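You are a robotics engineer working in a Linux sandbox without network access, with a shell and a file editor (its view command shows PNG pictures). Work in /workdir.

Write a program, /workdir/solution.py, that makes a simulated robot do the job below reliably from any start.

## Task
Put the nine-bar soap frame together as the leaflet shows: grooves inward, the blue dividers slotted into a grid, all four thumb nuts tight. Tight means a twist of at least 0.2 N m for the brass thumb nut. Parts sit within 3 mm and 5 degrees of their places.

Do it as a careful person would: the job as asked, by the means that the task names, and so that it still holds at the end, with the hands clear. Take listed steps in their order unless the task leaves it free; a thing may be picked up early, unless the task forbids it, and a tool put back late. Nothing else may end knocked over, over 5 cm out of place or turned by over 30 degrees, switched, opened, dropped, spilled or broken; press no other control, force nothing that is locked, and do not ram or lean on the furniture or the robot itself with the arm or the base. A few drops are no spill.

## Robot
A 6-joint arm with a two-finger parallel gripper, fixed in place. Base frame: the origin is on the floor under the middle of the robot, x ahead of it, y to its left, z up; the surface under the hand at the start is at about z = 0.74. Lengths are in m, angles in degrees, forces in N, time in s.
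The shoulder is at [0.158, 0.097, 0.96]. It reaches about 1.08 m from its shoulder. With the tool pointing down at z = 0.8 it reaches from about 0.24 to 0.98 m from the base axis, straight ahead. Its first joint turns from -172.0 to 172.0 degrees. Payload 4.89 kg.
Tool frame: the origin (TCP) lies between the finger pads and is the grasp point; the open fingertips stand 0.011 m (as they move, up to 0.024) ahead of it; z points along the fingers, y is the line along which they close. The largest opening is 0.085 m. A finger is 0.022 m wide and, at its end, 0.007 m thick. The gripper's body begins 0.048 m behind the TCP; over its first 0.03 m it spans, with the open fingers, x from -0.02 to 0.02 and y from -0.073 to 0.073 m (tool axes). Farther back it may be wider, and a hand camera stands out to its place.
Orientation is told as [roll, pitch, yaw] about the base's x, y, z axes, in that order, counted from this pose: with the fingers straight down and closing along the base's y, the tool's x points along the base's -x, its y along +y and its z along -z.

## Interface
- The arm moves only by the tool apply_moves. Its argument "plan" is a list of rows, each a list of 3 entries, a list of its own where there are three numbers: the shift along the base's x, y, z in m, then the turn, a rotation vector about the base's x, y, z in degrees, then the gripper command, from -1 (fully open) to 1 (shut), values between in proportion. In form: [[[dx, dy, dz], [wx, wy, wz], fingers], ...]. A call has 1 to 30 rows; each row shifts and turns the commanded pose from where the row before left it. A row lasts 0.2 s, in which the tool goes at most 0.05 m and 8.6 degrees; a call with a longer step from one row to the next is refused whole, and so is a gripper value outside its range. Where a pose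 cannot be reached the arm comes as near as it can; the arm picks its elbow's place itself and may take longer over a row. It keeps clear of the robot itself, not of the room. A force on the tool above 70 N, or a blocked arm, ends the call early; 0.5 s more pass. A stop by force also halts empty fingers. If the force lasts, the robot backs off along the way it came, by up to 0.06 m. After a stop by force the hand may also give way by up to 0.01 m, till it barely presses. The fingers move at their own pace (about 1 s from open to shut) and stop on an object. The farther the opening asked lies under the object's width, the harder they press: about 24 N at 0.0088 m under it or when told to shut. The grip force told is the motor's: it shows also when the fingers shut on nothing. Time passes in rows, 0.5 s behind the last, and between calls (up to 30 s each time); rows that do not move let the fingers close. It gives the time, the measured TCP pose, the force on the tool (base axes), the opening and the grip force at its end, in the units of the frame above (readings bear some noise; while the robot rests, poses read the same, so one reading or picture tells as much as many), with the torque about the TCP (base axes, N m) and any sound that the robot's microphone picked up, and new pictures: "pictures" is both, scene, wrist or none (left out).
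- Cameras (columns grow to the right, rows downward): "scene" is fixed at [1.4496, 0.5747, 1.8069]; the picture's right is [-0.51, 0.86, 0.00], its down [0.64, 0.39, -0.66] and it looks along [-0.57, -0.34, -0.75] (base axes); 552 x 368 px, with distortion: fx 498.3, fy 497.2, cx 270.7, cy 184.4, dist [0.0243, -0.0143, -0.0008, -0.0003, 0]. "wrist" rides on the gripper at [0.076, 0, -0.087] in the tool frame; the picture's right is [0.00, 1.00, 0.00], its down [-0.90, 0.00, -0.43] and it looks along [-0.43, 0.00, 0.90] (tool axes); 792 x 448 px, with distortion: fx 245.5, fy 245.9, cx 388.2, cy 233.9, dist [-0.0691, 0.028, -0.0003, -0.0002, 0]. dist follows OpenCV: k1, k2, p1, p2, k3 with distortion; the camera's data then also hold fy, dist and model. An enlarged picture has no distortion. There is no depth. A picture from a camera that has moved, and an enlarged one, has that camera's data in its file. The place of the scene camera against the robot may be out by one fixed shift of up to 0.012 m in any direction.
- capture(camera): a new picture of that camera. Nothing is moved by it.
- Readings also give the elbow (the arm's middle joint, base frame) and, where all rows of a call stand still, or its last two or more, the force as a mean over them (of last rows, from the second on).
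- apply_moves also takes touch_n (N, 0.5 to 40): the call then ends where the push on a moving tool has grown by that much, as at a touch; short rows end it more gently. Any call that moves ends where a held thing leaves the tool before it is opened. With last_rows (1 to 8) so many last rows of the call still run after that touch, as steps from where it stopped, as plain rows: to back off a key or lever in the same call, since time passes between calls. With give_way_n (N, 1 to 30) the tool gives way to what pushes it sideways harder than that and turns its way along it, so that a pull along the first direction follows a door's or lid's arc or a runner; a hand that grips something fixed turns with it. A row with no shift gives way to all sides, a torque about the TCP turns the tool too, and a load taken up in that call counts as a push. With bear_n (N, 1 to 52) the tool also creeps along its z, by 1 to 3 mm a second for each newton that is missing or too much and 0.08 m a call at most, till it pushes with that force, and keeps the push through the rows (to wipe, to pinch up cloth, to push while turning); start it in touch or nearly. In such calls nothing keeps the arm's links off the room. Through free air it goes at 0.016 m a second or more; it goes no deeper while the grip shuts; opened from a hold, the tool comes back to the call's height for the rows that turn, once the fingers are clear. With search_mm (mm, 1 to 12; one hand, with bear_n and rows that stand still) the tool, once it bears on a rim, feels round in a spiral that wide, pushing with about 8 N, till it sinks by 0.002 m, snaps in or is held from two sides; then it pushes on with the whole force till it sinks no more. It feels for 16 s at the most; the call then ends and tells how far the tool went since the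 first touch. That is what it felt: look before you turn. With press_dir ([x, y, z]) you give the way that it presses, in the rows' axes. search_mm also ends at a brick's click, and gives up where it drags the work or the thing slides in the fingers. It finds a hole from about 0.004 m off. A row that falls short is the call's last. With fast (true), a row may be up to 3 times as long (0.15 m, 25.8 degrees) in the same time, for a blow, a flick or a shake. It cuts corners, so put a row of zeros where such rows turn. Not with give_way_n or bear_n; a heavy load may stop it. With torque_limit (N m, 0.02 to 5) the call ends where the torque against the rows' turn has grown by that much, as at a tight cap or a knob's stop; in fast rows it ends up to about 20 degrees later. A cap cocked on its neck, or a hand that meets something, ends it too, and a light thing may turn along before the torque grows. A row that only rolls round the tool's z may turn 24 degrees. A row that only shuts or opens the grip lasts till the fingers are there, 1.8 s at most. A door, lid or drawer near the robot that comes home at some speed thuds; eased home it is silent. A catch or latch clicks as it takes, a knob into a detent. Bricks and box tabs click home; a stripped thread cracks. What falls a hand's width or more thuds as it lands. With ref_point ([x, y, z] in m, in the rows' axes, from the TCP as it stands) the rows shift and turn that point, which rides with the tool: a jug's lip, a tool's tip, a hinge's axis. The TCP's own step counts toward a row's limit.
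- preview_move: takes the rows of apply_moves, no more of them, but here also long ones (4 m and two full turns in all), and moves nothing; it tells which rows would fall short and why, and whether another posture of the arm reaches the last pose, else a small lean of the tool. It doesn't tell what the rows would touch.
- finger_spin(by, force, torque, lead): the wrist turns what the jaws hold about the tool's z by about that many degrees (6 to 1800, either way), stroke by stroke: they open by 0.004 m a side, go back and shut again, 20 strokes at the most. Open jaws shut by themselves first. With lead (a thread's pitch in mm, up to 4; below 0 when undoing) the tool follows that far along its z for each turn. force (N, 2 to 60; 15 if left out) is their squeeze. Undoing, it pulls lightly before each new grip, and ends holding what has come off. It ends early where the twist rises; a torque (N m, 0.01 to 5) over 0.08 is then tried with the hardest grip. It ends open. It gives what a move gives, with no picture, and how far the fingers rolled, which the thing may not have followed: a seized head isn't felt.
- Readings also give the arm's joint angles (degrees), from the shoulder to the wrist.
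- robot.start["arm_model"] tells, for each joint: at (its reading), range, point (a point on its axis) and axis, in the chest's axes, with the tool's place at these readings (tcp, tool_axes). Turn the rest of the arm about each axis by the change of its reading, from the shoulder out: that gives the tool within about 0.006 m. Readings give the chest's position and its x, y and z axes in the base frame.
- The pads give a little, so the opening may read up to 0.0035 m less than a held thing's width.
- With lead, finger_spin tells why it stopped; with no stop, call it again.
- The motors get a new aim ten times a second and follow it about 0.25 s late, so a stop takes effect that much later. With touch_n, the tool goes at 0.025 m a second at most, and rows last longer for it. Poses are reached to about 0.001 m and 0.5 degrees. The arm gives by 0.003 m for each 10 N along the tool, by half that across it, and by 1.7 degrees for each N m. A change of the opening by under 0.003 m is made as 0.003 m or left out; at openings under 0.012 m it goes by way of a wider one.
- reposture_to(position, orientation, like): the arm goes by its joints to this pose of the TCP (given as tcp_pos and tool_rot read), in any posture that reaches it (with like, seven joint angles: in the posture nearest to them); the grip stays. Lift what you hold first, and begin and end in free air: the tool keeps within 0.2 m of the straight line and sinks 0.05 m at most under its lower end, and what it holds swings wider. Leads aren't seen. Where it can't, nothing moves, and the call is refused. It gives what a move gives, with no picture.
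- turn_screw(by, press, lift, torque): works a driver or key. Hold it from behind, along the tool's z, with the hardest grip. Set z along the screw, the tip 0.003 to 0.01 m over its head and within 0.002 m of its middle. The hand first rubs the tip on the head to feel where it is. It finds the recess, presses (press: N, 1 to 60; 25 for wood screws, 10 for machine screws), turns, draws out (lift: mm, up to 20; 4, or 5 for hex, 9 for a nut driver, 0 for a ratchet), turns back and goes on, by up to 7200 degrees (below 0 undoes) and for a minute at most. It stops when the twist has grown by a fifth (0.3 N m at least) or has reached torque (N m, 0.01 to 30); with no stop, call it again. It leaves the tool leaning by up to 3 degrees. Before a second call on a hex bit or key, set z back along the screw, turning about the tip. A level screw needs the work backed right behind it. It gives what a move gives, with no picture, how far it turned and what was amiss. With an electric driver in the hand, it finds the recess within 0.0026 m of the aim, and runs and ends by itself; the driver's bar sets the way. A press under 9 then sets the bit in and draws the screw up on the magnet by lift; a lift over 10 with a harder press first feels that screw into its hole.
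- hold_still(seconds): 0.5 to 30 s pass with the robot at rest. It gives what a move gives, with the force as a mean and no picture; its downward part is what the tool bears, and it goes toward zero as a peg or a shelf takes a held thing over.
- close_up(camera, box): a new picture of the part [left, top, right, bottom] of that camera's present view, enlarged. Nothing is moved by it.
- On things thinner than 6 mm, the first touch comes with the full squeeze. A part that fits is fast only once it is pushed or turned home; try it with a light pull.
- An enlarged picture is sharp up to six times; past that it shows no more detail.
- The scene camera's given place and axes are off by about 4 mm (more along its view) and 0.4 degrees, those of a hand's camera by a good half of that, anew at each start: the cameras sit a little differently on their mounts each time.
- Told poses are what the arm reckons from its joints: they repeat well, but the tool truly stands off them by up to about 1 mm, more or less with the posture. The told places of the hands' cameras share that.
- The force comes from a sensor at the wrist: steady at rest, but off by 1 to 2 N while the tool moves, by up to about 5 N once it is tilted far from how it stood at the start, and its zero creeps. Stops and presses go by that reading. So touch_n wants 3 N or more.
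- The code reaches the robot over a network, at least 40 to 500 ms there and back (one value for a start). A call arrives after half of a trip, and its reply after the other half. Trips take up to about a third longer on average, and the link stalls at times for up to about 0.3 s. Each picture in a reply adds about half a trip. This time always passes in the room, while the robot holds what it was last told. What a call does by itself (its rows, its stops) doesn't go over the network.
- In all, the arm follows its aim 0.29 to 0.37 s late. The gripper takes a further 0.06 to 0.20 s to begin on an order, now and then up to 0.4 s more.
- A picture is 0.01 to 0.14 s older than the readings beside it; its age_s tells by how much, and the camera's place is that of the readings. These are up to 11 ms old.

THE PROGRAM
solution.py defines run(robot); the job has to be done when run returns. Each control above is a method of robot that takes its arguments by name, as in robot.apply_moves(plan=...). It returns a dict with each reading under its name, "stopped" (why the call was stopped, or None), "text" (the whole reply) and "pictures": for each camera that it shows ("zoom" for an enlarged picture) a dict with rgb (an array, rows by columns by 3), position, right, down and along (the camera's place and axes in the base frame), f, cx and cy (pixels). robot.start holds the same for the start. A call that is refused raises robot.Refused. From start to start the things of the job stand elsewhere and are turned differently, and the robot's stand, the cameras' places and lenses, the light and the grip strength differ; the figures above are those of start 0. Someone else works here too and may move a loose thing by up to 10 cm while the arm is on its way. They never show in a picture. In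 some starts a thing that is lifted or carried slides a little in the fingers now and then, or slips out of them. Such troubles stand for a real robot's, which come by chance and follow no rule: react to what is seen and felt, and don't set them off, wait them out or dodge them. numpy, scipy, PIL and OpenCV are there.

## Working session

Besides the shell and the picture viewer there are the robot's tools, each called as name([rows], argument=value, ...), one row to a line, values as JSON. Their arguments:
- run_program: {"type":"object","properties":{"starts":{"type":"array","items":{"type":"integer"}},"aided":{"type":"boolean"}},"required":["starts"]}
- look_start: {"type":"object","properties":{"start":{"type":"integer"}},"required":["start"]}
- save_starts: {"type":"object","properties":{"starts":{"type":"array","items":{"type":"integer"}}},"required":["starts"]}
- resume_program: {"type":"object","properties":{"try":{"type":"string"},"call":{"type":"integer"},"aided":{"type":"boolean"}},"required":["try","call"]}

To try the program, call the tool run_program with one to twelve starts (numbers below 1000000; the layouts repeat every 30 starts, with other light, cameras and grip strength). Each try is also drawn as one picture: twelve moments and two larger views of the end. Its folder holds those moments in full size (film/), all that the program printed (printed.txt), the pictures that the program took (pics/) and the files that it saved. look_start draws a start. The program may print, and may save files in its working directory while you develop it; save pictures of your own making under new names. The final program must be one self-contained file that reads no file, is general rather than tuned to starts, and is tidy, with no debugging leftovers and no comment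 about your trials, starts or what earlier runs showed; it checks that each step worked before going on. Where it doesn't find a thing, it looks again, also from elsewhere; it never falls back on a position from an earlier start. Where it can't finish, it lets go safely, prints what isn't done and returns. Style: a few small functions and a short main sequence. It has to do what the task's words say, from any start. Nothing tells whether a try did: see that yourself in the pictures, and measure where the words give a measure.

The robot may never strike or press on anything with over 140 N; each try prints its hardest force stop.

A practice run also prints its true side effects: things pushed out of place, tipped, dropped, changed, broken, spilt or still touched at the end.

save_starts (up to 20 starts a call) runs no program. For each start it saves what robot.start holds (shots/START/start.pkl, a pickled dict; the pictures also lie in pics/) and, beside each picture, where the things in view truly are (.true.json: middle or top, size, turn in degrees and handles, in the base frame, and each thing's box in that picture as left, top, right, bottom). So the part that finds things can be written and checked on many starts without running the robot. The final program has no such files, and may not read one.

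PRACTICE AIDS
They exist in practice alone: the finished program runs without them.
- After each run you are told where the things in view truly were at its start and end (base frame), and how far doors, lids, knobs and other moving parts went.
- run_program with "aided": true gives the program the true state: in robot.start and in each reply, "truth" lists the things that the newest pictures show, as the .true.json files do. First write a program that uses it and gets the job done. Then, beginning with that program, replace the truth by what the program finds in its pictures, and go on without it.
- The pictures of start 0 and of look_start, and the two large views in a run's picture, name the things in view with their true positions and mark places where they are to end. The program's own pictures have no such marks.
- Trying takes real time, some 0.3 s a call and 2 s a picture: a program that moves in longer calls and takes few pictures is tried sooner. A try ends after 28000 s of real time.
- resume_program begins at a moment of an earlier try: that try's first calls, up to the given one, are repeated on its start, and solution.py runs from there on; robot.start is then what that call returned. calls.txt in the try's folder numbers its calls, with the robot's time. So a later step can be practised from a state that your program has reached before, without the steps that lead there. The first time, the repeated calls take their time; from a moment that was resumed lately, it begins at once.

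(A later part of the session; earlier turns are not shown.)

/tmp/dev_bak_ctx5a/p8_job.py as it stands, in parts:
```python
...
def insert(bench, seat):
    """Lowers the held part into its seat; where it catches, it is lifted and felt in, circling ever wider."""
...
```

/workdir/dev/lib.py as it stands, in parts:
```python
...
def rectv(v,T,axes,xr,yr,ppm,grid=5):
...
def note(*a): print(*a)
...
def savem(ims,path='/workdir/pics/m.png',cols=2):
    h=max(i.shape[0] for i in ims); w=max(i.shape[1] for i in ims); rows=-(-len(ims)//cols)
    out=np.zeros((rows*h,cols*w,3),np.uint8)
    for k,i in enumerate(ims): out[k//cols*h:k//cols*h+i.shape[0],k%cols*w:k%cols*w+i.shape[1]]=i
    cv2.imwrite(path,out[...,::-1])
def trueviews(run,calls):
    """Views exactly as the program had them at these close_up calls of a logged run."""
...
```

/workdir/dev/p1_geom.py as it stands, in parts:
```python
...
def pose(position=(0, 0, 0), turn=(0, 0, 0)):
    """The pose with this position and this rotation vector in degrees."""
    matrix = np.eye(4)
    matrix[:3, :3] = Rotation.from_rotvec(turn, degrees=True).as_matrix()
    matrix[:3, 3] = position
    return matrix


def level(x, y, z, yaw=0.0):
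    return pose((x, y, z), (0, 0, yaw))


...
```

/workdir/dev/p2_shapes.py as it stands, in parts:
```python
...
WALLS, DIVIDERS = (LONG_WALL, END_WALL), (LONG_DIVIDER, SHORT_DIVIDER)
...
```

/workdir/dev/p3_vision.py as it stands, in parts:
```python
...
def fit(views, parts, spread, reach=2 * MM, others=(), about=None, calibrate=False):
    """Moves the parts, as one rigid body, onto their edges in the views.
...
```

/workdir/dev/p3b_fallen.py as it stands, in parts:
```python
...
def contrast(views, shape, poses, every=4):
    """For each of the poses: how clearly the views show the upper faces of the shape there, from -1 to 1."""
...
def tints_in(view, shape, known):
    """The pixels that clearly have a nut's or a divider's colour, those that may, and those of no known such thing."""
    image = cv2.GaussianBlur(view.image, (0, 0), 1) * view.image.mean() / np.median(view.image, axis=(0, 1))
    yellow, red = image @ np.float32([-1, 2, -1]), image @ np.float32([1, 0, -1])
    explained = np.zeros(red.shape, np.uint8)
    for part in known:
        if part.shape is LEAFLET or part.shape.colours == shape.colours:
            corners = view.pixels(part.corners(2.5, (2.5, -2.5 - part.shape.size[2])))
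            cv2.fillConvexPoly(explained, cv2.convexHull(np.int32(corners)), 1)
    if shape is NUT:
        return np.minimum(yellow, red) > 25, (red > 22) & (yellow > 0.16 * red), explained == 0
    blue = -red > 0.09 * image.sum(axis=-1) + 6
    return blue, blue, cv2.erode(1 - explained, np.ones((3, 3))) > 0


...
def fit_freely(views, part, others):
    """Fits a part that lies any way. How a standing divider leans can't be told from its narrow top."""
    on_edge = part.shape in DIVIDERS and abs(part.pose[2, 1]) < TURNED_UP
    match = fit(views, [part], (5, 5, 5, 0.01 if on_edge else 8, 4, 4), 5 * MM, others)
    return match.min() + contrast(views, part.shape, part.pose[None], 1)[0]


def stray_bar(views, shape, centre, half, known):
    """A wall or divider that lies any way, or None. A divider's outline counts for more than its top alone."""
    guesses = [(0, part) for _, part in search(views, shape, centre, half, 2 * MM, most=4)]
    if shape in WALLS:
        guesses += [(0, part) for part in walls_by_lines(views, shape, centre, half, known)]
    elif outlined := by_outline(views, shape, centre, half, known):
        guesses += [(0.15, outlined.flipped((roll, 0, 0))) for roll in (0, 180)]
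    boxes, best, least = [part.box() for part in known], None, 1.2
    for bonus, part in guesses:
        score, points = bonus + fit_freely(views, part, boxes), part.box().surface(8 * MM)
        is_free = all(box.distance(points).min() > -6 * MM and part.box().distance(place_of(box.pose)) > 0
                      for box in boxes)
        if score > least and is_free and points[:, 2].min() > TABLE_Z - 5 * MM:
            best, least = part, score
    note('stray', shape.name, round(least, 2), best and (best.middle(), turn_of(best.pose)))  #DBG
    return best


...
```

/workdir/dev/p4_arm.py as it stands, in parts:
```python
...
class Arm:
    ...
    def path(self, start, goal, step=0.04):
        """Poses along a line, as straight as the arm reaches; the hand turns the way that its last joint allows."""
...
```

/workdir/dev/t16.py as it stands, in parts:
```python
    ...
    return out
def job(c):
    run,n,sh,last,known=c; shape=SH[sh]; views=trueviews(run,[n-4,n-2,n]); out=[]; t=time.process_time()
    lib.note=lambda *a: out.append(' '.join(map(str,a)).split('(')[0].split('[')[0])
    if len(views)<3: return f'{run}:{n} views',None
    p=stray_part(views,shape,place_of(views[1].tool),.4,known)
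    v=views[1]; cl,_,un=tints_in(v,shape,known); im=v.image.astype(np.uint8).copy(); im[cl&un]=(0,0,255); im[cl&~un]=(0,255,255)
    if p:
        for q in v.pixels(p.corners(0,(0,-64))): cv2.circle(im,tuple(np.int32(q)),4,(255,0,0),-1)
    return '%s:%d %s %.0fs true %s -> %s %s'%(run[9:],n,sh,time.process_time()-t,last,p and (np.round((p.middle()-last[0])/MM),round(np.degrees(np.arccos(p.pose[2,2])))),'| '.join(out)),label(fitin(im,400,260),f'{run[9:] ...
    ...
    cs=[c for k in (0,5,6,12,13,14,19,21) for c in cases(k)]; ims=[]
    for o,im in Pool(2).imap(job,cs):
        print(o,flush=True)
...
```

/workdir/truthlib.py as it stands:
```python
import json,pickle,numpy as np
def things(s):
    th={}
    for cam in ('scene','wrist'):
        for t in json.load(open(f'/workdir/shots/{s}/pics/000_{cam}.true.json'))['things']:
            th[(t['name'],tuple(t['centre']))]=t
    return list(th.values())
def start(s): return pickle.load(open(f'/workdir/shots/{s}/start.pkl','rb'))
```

View /workdir/pics/m.png

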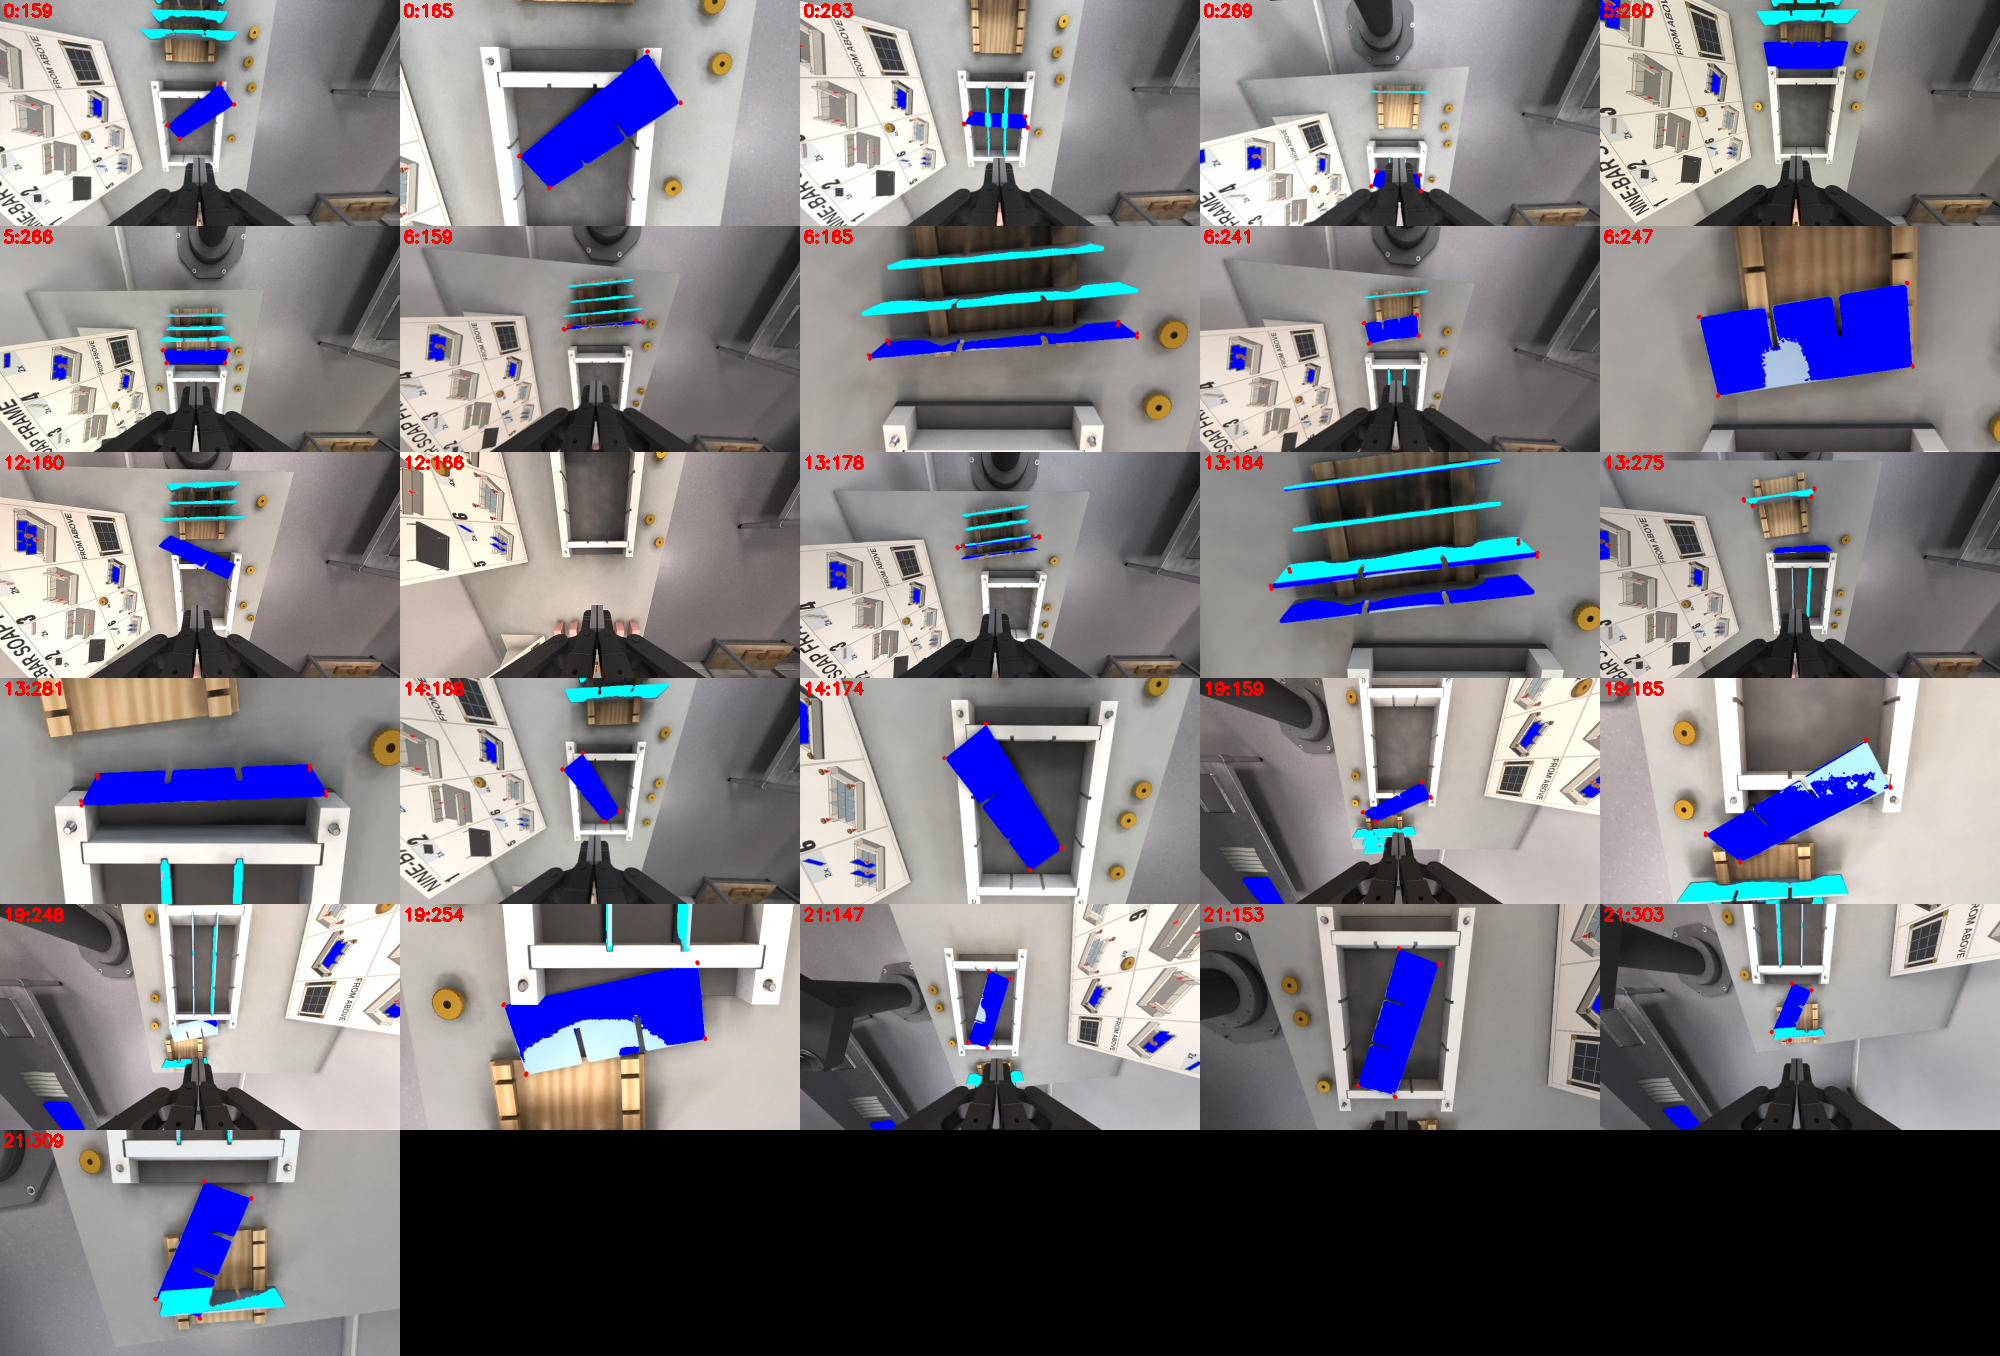

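```bash
cd /workdir/dev; python3 - <<'EOF'
s=open('t16.py').read()
s=s.replace("def job(c):\n    run,n,sh,last,known=c;","def job(c):\n    run,n,sh,last,known=cs[c];").replace("imap(job,cs)","imap(job,[int(a) for a in sys.argv[1:]] or range(len(cs)))")
open('t16.py','w').write(s)
s=open('p3b_fallen.py').read()
s=s.replace("        if score > least and is_free and points","        if bonus: note('   outline way', round(score, 2), is_free, round(points[:, 2].min(), 4), 'up', np.round(part.pose[2, :3], 2).tolist().__repr__()[1:-1])  #DBG\n        if score > least and is_free and points")
s=s.replace("blue = -red > 0.09 * image.sum(axis=-1) + 6","blue = -red > 0.05 * image.sum(axis=-1) + 8")
open('p3b_fallen.py','w').write(s)
EOF
export OMP_NUM_THREADS=1 OPENBLAS_NUM_THREADS=1; time python3 t16.py 2>&1 | sed 's/array//g; s/outline way//g; s/stray [a-z]* divider//'
```

```text
0:159 long 5s true (([0.65, 0.09, 0.79]), 90) -> (([-0.,  1.,  1.]), 89) outline 17 |     1.23 True 0.7557 up -0.31, 0.95, -0.02|     1.91 True 0.7557 up -0.31, -0.95, 0.02|  1.91 
0:165 long 5s true (([0.65, 0.09, 0.79]), 90) -> (([-0.,  1.,  1.]), 89) outline 44 |     1.97 True 0.7561 up 0.31, 0.95, 0.01|     1.29 True 0.7562 up 0.31, -0.95, -0.01|  1.97 
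0:263 short 4s true (([0.67, 0.07, 0.83]), 17) -> (([-0.,  1., -0.]), 15) outline 22 |     0.15 True 0.7874 up -0.07, 0.24, -0.97|     1.71 True 0.7904 up -0.09, -0.24, 0.97|  1.71 
0:269 short 4s true (([0.67, 0.07, 0.83]), 17) -> (([ 1.,  1., -1.]), 13) outline 159 |     1.59 True 0.7889 up -0.09, -0.21, 0.97|     0.15 True 0.7856 up -0.1, 0.21, -0.97|  1.59 
5:260 long 5s true (([ 0.58, -0.1 ,  0.76]), 63) -> None outline 52 |     1.08 True 0.7319 up -0.0, 0.79, -0.61|     1.26 True 0.7316 up 0.0, -0.8, 0.61|  1.2 None
5:266 long 5s true (([ 0.58, -0.1 ,  0.76]), 63) -> (([-1.,  1.,  0.]), 63) outline 16 |     1.34 True 0.7391 up 0.0, 0.89, 0.45|     1.27 True 0.7398 up 0.0, -0.9, -0.44|  1.34 
6:159 long 4s true (([ 0.58, -0.01,  0.78]), 0) -> (([-0.,  0., -0.]), 0) outline 201 |     0.87 True 0.7382 up 0.82, -0.08, 0.56|     0.15 True 0.745 up 0.84, 0.04, -0.53|  1.64 
6:165 long 5s true (([ 0.58, -0.01,  0.78]), 0) -> (([1., 0., 0.]), 1) outline 18 |     0.15 True 0.7445 up 0.0, 0.02, -1.0|     1.96 True 0.7481 up -0.0, -0.02, 1.0|  1.96 
6:241 short 4s true (([ 0.57, -0.03,  0.77]), 90) -> (([0., 0., 1.]), 89) outline 24 |     2.0 True 0.7638 up -0.01, 1.0, 0.01|     1.3 True 0.7635 up -0.01, -1.0, -0.02|  2.0 
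6:247 short 4s true (([ 0.57, -0.03,  0.77]), 90) -> (([1., 0., 1.]), 90) outline 61 |     1.28 True 0.7641 up 0.0, 1.0, -0.01|     2.05 True 0.7642 up -0.0, -1.0, 0.0|  2.05 
12:160 long 5s true (([0.58, 0.  , 0.8 ]), 38) -> None outline 14 |     1.07 True 0.739 up 0.31, 0.54, 0.79|     1.13 True 0.74 up 0.31, -0.57, -0.76|  1.2 None
12:166 long 5s true (([0.58, 0.  , 0.8 ]), 38) -> None outline 20 |     0.21 True 0.7296 up -0.35, 0.54, -0.77|     0.75 True 0.7325 up -0.36, -0.6, 0.71|  1.2 None
13:178 long 5s true (([ 0.49, -0.05,  0.78]), 0) -> (([-1.,  1.,  0.]), 2) outline 175 |     0.15 True 0.7358 up -0.01, 0.03, -1.0|     1.85 True 0.7478 up -0.0, -0.03, 1.0|  1.85 
13:184 long 5s true (([ 0.49, -0.05,  0.78]), 0) -> (([0., 1., 1.]), 1) outline 176 |     1.99 True 0.7487 up -0.0, -0.03, 1.0|     0.15 True 0.7435 up 0.01, 0.03, -1.0|  1.99 
13:275 short 4s true (([ 0.54, -0.  ,  0.77]), 7) -> (([-120.,  -54.,   10.]), 0) outline 34 |     0.15 True 0.7287 up 0.05, -0.11, -0.99|     1.46 True 0.7407 up -0.0, 0.11, 0.99|  1.82 
13:281 short 4s true (([ 0.54, -0.  ,  0.77]), 7) -> (([-0., -0.,  1.]), 6) outline 17 |     1.96 True 0.7411 up -0.0, 0.11, 0.99|     0.15 True 0.7378 up -0.01, -0.11, -0.99|  1.96 
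14:168 long 5s true (([0.72, 0.07, 0.79]), 81) -> (([-1., -0.,  2.]), 82) outline 19 |     1.93 True 0.7568 up 0.26, -0.96, 0.15|     1.25 True 0.7567 up 0.26, 0.95, -0.15|  1.93 
14:174 long 5s true (([0.72, 0.07, 0.79]), 81) -> (([-1., -0.,  2.]), 81) outline 46 |     1.3 True 0.7565 up 0.26, 0.95, -0.16|     2.01 True 0.7565 up 0.26, -0.95, 0.16|  2.01 
19:159 long 5s true (([0.73, 0.15, 0.79]), 66) -> (([-0., -0.,  1.]), 67) outline 15 |     1.98 True 0.7479 up -0.28, 0.88, 0.39|     1.3 True 0.748 up -0.27, -0.88, -0.39|  1.98 
19:165 long 5s true (([0.73, 0.15, 0.79]), 66) -> (([ 0., -0.,  1.]), 66) outline 29 |     1.32 True 0.7478 up 0.28, 0.87, -0.4|     2.03 True 0.7477 up 0.28, -0.87, 0.4|  2.03 
19:248 short 4s true (([0.74, 0.14, 0.76]), 83) -> (([-0., -0.,  1.]), 84) outline 49 |     1.94 True 0.7487 up -0.03, 0.99, 0.11|     1.21 True 0.7486 up -0.02, -0.99, -0.11|  1.94 
19:254 short 4s true (([0.74, 0.14, 0.76]), 83) -> (([-0., -0.,  0.]), 83) outline 64 |     2.01 True 0.7481 up -0.02, 0.99, 0.12|     1.24 True 0.7481 up -0.02, -0.99, -0.12|  2.01 
21:147 long 5s true (([ 0.41, -0.58,  0.78]), 90) -> (([0., 0., 1.]), 90) outline 20 |     1.92 True 0.7557 up 0.24, 0.97, 0.0|     1.22 True 0.7554 up 0.25, -0.97, -0.01|  1.92 
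21:153 long 5s true (([ 0.41, -0.58,  0.78]), 90) -> (([0., 1., 1.]), 90) outline 69 |     1.25 True 0.756 up -0.25, 0.97, -0.0|     1.95 True 0.7561 up -0.25, -0.97, 0.0|  1.95 
21:303 short 3s true (([ 0.24, -0.7 ,  0.78]), 109) -> (([ 0., -0.,  0.]), 108) outline 139 |     1.93 True 0.7401 up 0.35, 0.89, -0.31|     1.22 True 0.7402 up 0.35, -0.89, 0.31|  1.93 
21:309 short 3s true (([ 0.24, -0.7 ,  0.78]), 109) -> (([ 0., -0.,  0.]), 107) outline 420 |     1.22 True 0.7403 up -0.35, 0.89, 0.3|     1.97 True 0.7402 up -0.35, -0.89, -0.3|  1.97 
real	1m0.000s
user	1m55.954s
sys	0m1.688s
```

```bash
cd /workdir/dev; cat > /tmp/dbg.py <<'EOF'
import re
s=open('p3b_fallen.py').read()
s=s.replace("    return match.min() + contrast(views, part.shape, part.pose[None], 1)[0]","    fit_freely.last = ('%.2f %.2f c%.2f' % (match[0], match[-1], contrast(views, part.shape, part.pose[None], 1)[0]))  #DBG\n    return match.min() + contrast(views, part.shape, part.pose[None], 1)[0]")
s=s.replace("note('   outline way', round(score, 2), is_free,","note('   outline way', fit_freely.last, is_free,")
open('p3b_fallen.py','w').write(s)
EOF
python3 /tmp/dbg.py; export OMP_NUM_THREADS=1 OPENBLAS_NUM_THREADS=1; python3 t16.py 0 2 4 5 10 11 18 24 2>&1 | sed 's/array//g; s/outline way//g; s/stray [a-z]* divider//'
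```

```text
0:159 long 5s true (([0.65, 0.09, 0.79]), 90) -> (([-0.,  1.,  1.]), 89) outline 17 |     0.94 0.53 c0.55 True 0.7557 up -0.31, 0.95, -0.02|     1.00 1.00 c0.77 True 0.7557 up -0.31, -0.95, 0.02|  1.91 
0:263 short 4s true (([0.67, 0.07, 0.83]), 17) -> (([-0.,  1., -0.]), 15) outline 22 |     0.00 0.00 c0.00 True 0.7874 up -0.07, 0.24, -0.97|     0.94 1.00 c0.61 True 0.7904 up -0.09, -0.24, 0.97|  1.71 
5:260 long 5s true (([ 0.58, -0.1 ,  0.76]), 63) -> None outline 52 |     0.79 0.42 c0.52 True 0.7319 up -0.0, 0.79, -0.61|     0.65 0.90 c0.45 True 0.7316 up 0.0, -0.8, 0.61|  1.2 None
5:266 long 5s true (([ 0.58, -0.1 ,  0.76]), 63) -> (([-1.,  1.,  0.]), 63) outline 16 |     0.70 0.99 c0.49 True 0.7391 up 0.0, 0.89, 0.45|     0.93 0.56 c0.56 True 0.7398 up 0.0, -0.9, -0.44|  1.34 
12:160 long 5s true (([0.58, 0.  , 0.8 ]), 38) -> None outline 14 |     0.55 0.99 c0.37 True 0.739 up 0.31, 0.54, 0.79|     0.91 0.57 c0.42 True 0.74 up 0.31, -0.57, -0.76|  1.2 None
12:166 long 5s true (([0.58, 0.  , 0.8 ]), 38) -> None outline 20 |     0.00 0.00 c0.06 True 0.7296 up -0.35, 0.54, -0.77|     0.96 0.42 c0.19 True 0.7325 up -0.36, -0.6, 0.71|  1.2 None
19:159 long 5s true (([0.73, 0.15, 0.79]), 66) -> (([-0., -0.,  1.]), 67) outline 15 |     1.00 1.00 c0.83 True 0.7479 up -0.28, 0.88, 0.39|     0.94 0.54 c0.61 True 0.748 up -0.27, -0.88, -0.39|  1.98 
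21:303 short 4s true (([ 0.24, -0.7 ,  0.78]), 109) -> (([ 0., -0.,  0.]), 108) outline 139 |     0.99 0.97 c0.81 True 0.7401 up 0.35, 0.89, -0.31|     0.92 0.52 c0.55 True 0.7402 up 0.35, -0.89, 0.31|  1.93 
```

```bash
cd /workdir/dev; python3 - <<'EOF'
s=open('p3b_fallen.py').read()
import re
s=re.sub(r"    fit_freely.last = .*\n","",s); s=re.sub(r"        if bonus: note.*\n","",s)
s=s.replace('''    """Fits a part that lies any way. How a standing divider leans can't be told from its narrow top."""''','''    """Fits a part that lies any way, and scores the fit.

    How a standing divider leans can't be told from its narrow top. What counts with a divider are its ends and slots.
    """''')
s=s.replace("    return match.min() + contrast(views, part.shape, part.pose[None], 1)[0]","    return (match[-1] if part.shape in DIVIDERS else match.min()) + contrast(views, part.shape, part.pose[None], 1)[0]")
open('p3b_fallen.py','w').write(s)
EOF
cat > /tmp/h.py <<'EOF'
import sys; sys.path.insert(0,'/workdir/dev')
from lib import *
vs=trueviews('027_start6',[243,245,247]); vs2=trueviews('027_start13',[277,279,281]); vs3=trueviews('027_start0',[259,261,263])
T=level(.434,.087,.764,176)
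ims=[rectv(v,T,[(1,0,0),(0,1,0)],(-90,90),(-90,90),3.5,10) for v in vs3]
T=level(.532,-.015,.764,-171)
ims+=[rectv(v,T,[(1,0,0),(0,1,0)],(-90,90),(-90,90),3.5,10) for v in vs]
savem(ims,cols=3)
EOF
python3 /tmp/h.py; cd ..; python3 -c "
from truthlib import things
print([t for t in things(0) if 'holder' in t['name']])"
```

```text
[{'name': 'divider holder', 'centre': [0.434, 0.087, 0.752], 'size': [0.132, 0.14, 0.024], 'yaw': 176.0, 'tilt': 0, 'foot_top_z': [0.74, 0.764], 'box': [540, 105, 688, 203]}]
```

View /workdir/pics/m.png

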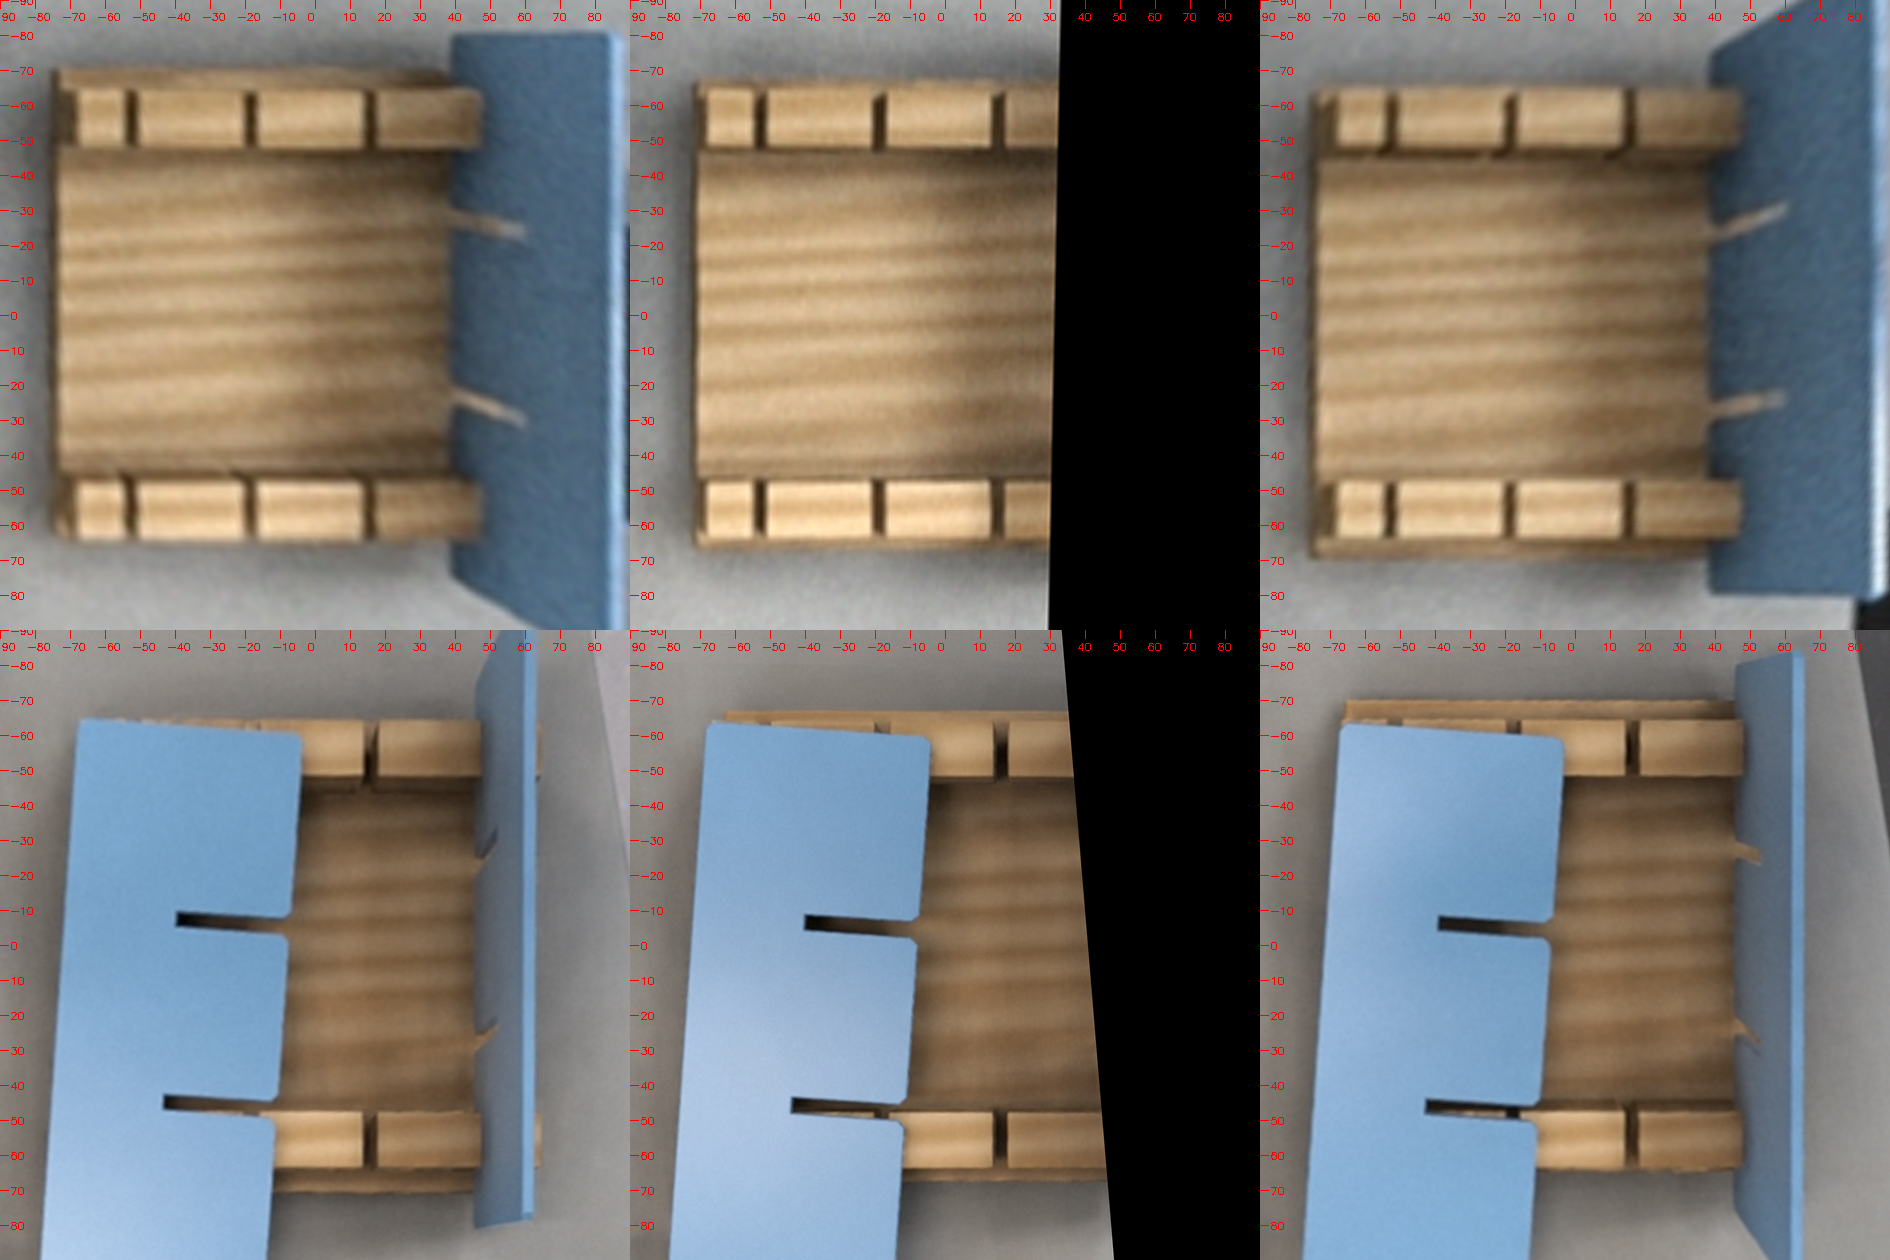

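```bash
cd /workdir/dev; cat fake.py; grep -n "holder\|HOLDER" p*.py
```

```text
import sys; sys.path.insert(0,'..')
import lib; from lib import *; from truthlib import *
from multiprocessing import Pool
NAMES={'long wall':LONG_WALL,'end wall':END_WALL,'long divider strip':LONG_DIVIDER,'short divider strip':SHORT_DIVIDER,'brass thumb nut':NUT,'frame base':BASE}
LEAF={1:(.759,-.294,173),4:(.789,-.287,173),6:(.788,-.346,-179),7:(.829,-.302,-176),9:(.884,-.478,180)}
class Fake:
    class Refused(Exception): pass
    def __init__(s,k):
        s.start=start(k); s.r=dict(s.start); s.T=Arm(s).tool; s.t=0; s.worst={}; s.bench=None; s.calls=0; s.nutz=[]
    def reply(s,stopped=None,**k):
        s.calls+=1
        return dict(tcp_pos=place_of(s.T).copy(),tool_rot=Rotation.from_matrix((s.T@POINTING_DOWN)[:3,:3]).as_euler('xyz',degrees=True),grip_width=s.w,stopped=stopped,gripper_force=0,ft_force=0,wrist_torque=0,**k)
    def rec(s,key,v,tag):
        if v<s.worst.get(key,(9,))[0]: s.worst[key]=(v,tag)
    def apply_moves(s,plan,**o):
        assert 1<=len(plan)<=30
        b=s.bench; fn=[f.name for f in __import__('traceback').extract_stack()]; tag=[f for f in fn if f in('approach','pick','take','hover','set_down','inspect','screw_down','survey','press_home','level_in_hand','lower_wall','lower_divider','lower_nut','let_go','withdraw','start_afresh','complete','drag_clear','install')][-1]
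        for sh,tu,g in plan:
            assert np.linalg.norm(sh)<=.05 and np.linalg.norm(tu)<=8.6,(sh,tu)
            s.T=moved(s.T,sh,tu); s.t+=.2
            s.w=.0425*(1-g)
            if g==1 and (b.held or tag=='take'): s.w=b.held.width if b.held else s.part.width
            p=b.arm.posture(s.T); s.rec('slack',p.slack,tag); s.rec('roll',(172-abs(p.roll))/1000,tag)
            pts=carry(s.T,hand_points(s.w))
            if s.leaf:
                s.rec('leaf',s.leaf.distance(pts).min(),tag); s.rec('leaflink',s.leaf.distance(p.links).min()-LINK_RADIUS,tag)
            if b.held:
                h=Part(b.held.shape,s.T@b.held.grip); hp=h.corners(0,(0,-h.shape.size[2])); hp=np.vstack([through([hp[i],hp[j]],.01) for i,j in((1,5),(3,7),(1,3),(5,7))])
                if s.leaf: s.rec('leafheld',s.leaf.distance(hp).min(),tag+' '+h.shape.name)
                for o_ in b.loose: s.rec('held-loose',o_.box().distance(hp).min(),tag+' '+h.shape.name)
                if b.held.shape is NUT and 'carry_round' in fn: s.nutz.append(hp[:,2].min())
                if 'travel' in fn:
                    for o_ in b.fitted: s.rec('held-fitted',o_.box().distance(hp).min(),tag+' '+h.shape.name)
            if 'travel' in fn:
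                for o_ in b.loose+b.fitted+b.holder: s.rec('hand',o_.box().distance(pts).min(),tag+' '+o_.shape.name+str(np.round(carry(inverse(b.base.pose),place_of(s.T))/MM)))
        s.t+=.9
        return s.reply()
    def finger_spin(s,**k): s.w=.039; s.w=.039; return s.reply('rose to the torque asked',**{'fingers rolled':0,'strokes':0})
    def capture(s,camera): return s.start
    def close_up(s,camera,box):
        assert box[2]>box[0] and box[3]>box[1] and min(box)>=0 and box[2]<=792 and box[3]<=448,box
        c=s.T@s.bench.eye.seat; s.t+=.3
        return {'pictures':{'zoom':dict(rgb=np.zeros((8,8,3)),position=c[:3,3],right=c[:3,0],down=c[:3,1],along=c[:3,2],f=300,cx=4,cy=4)}}
def job(k):
    th=things(k); R=Fake(k); out=[]
    def parts(shape): return [Part(shape,level(*t['centre'][:2],TABLE_Z+shape.rest*MM,t['yaw'])) for t in th if NAMES.get(t['name']) is shape]
    L=[(*t['centre'][:2],t['yaw']) for t in th if t['name']=='leaflet'] or ([LEAF[k]] if k in LEAF else [])
    face=pose(turn=(LEAFLET_SLOPE,0,0))@pose((0,LEAFLET.size[1]*MM/2,0))
    leaf=[Part(LEAFLET,level(x,y,TABLE_Z,yaw)@pose((0,-.0965,0))@face) for x,y,yaw in L]; R.leaf=leaf[0].box() if leaf else None
    lib.fit=lib.match_of=lambda *a,**k:np.ones(2); lib.mottle=lambda *a:0; lib.find_leaflet=lambda *a:leaf; lib.soap_points=lambda *a:np.zeros((0,3))
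    lib.search=lambda views,shape,*a,**k:[(1,p) for p in parts(shape)]
    def note(*a):
        if a[0]=='approach' and (n.append(0) or len(n)%2): out.append('%s%s'%(a[1][0]+a[1].split()[1][0],'' if not any(a[2]) or 'div' in a[1] and not a[2][2] and a[2][0] in (0,-15) else str(a[2]).replace(' ','')+a[3].replace('room ','r').replace(' cost ','c')))
        if a[0] in('dragged','  high'): out.append(str(a[:2]))
    n=[]
    lib.note=note; lib.print=lambda *a:None if 'together' in a[0] else out.append(' '.join(map(str,a))[:80])
    B=lib.Bench; pk=lib.take
    def bench(r): R.bench=B(r); R.w=.03; return R.bench
    def pick(b,part,g): R.part=part; pk(b,part,g)
    lib.Bench=bench; lib.take=pick
    try: lib.run(R)
    finally: lib.Bench=B; lib.take=pk
    out.append('nutz mean %.0f max %.0f'%((np.mean(R.nutz)-.74)/MM,(max(R.nutz)-.74)/MM))
    return '%d t=%.0f n=%d %s\n      %s'%(k,R.t,R.calls,' '.join(out)[:330],' '.join('%s %.0f(%s)'%(a,v/MM,t) for a,(v,t) in R.worst.items() if v<{'slack':.003,'roll':.002}.get(a,.008)))
if __name__=='__main__':
    for o in Pool(2).imap(job,[int(a) for a in sys.argv[1:]] or range(30)): print(o.rstrip(),flush=True)
p2_shapes.py:116:HOLDER = Shape("divider holder", (140, 132, 24), (), None, 24)
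p7_bench.py:59:        self.leaflet, self.holder, self.soap, self.places = [], [], np.zeros((0, 3)), []
p7_bench.py:80:        boxes = [part.box() for part in self.fitted + self.loose + self.leaflet + self.holder if part is not but]
p7_bench.py:168:        self.find_holder(views)
p7_bench.py:172:    def find_holder(self, views):
p7_bench.py:173:        """Finds the dividers, which hide each other from afar, from right above them; and so their holder."""
p7_bench.py:180:                self.holder = [Part(HOLDER, level(x, y, TABLE_Z + HOLDER.rest * MM, yaw_of(dividers[0].pose)))]
```

```bash
cd /workdir; ls; wc -l dev/p*.py
```

```text
carries.py
dev
lay.py
lg.sh
mont.py
nutturn.py
pic_at.py
pics
runs
shots
slides.py
solution.py
start0
summ.py
summ.txt
truthlib.py
  131 dev/p1_geom.py
  157 dev/p2_shapes.py
  227 dev/p3_vision.py
  167 dev/p3b_fallen.py
  165 dev/p4_arm.py
   43 dev/p5_cam.py
  213 dev/p6_plan.py
  294 dev/p7_bench.py
  488 dev/p8_job.py
   25 dev/pic.py
 1910 total
```

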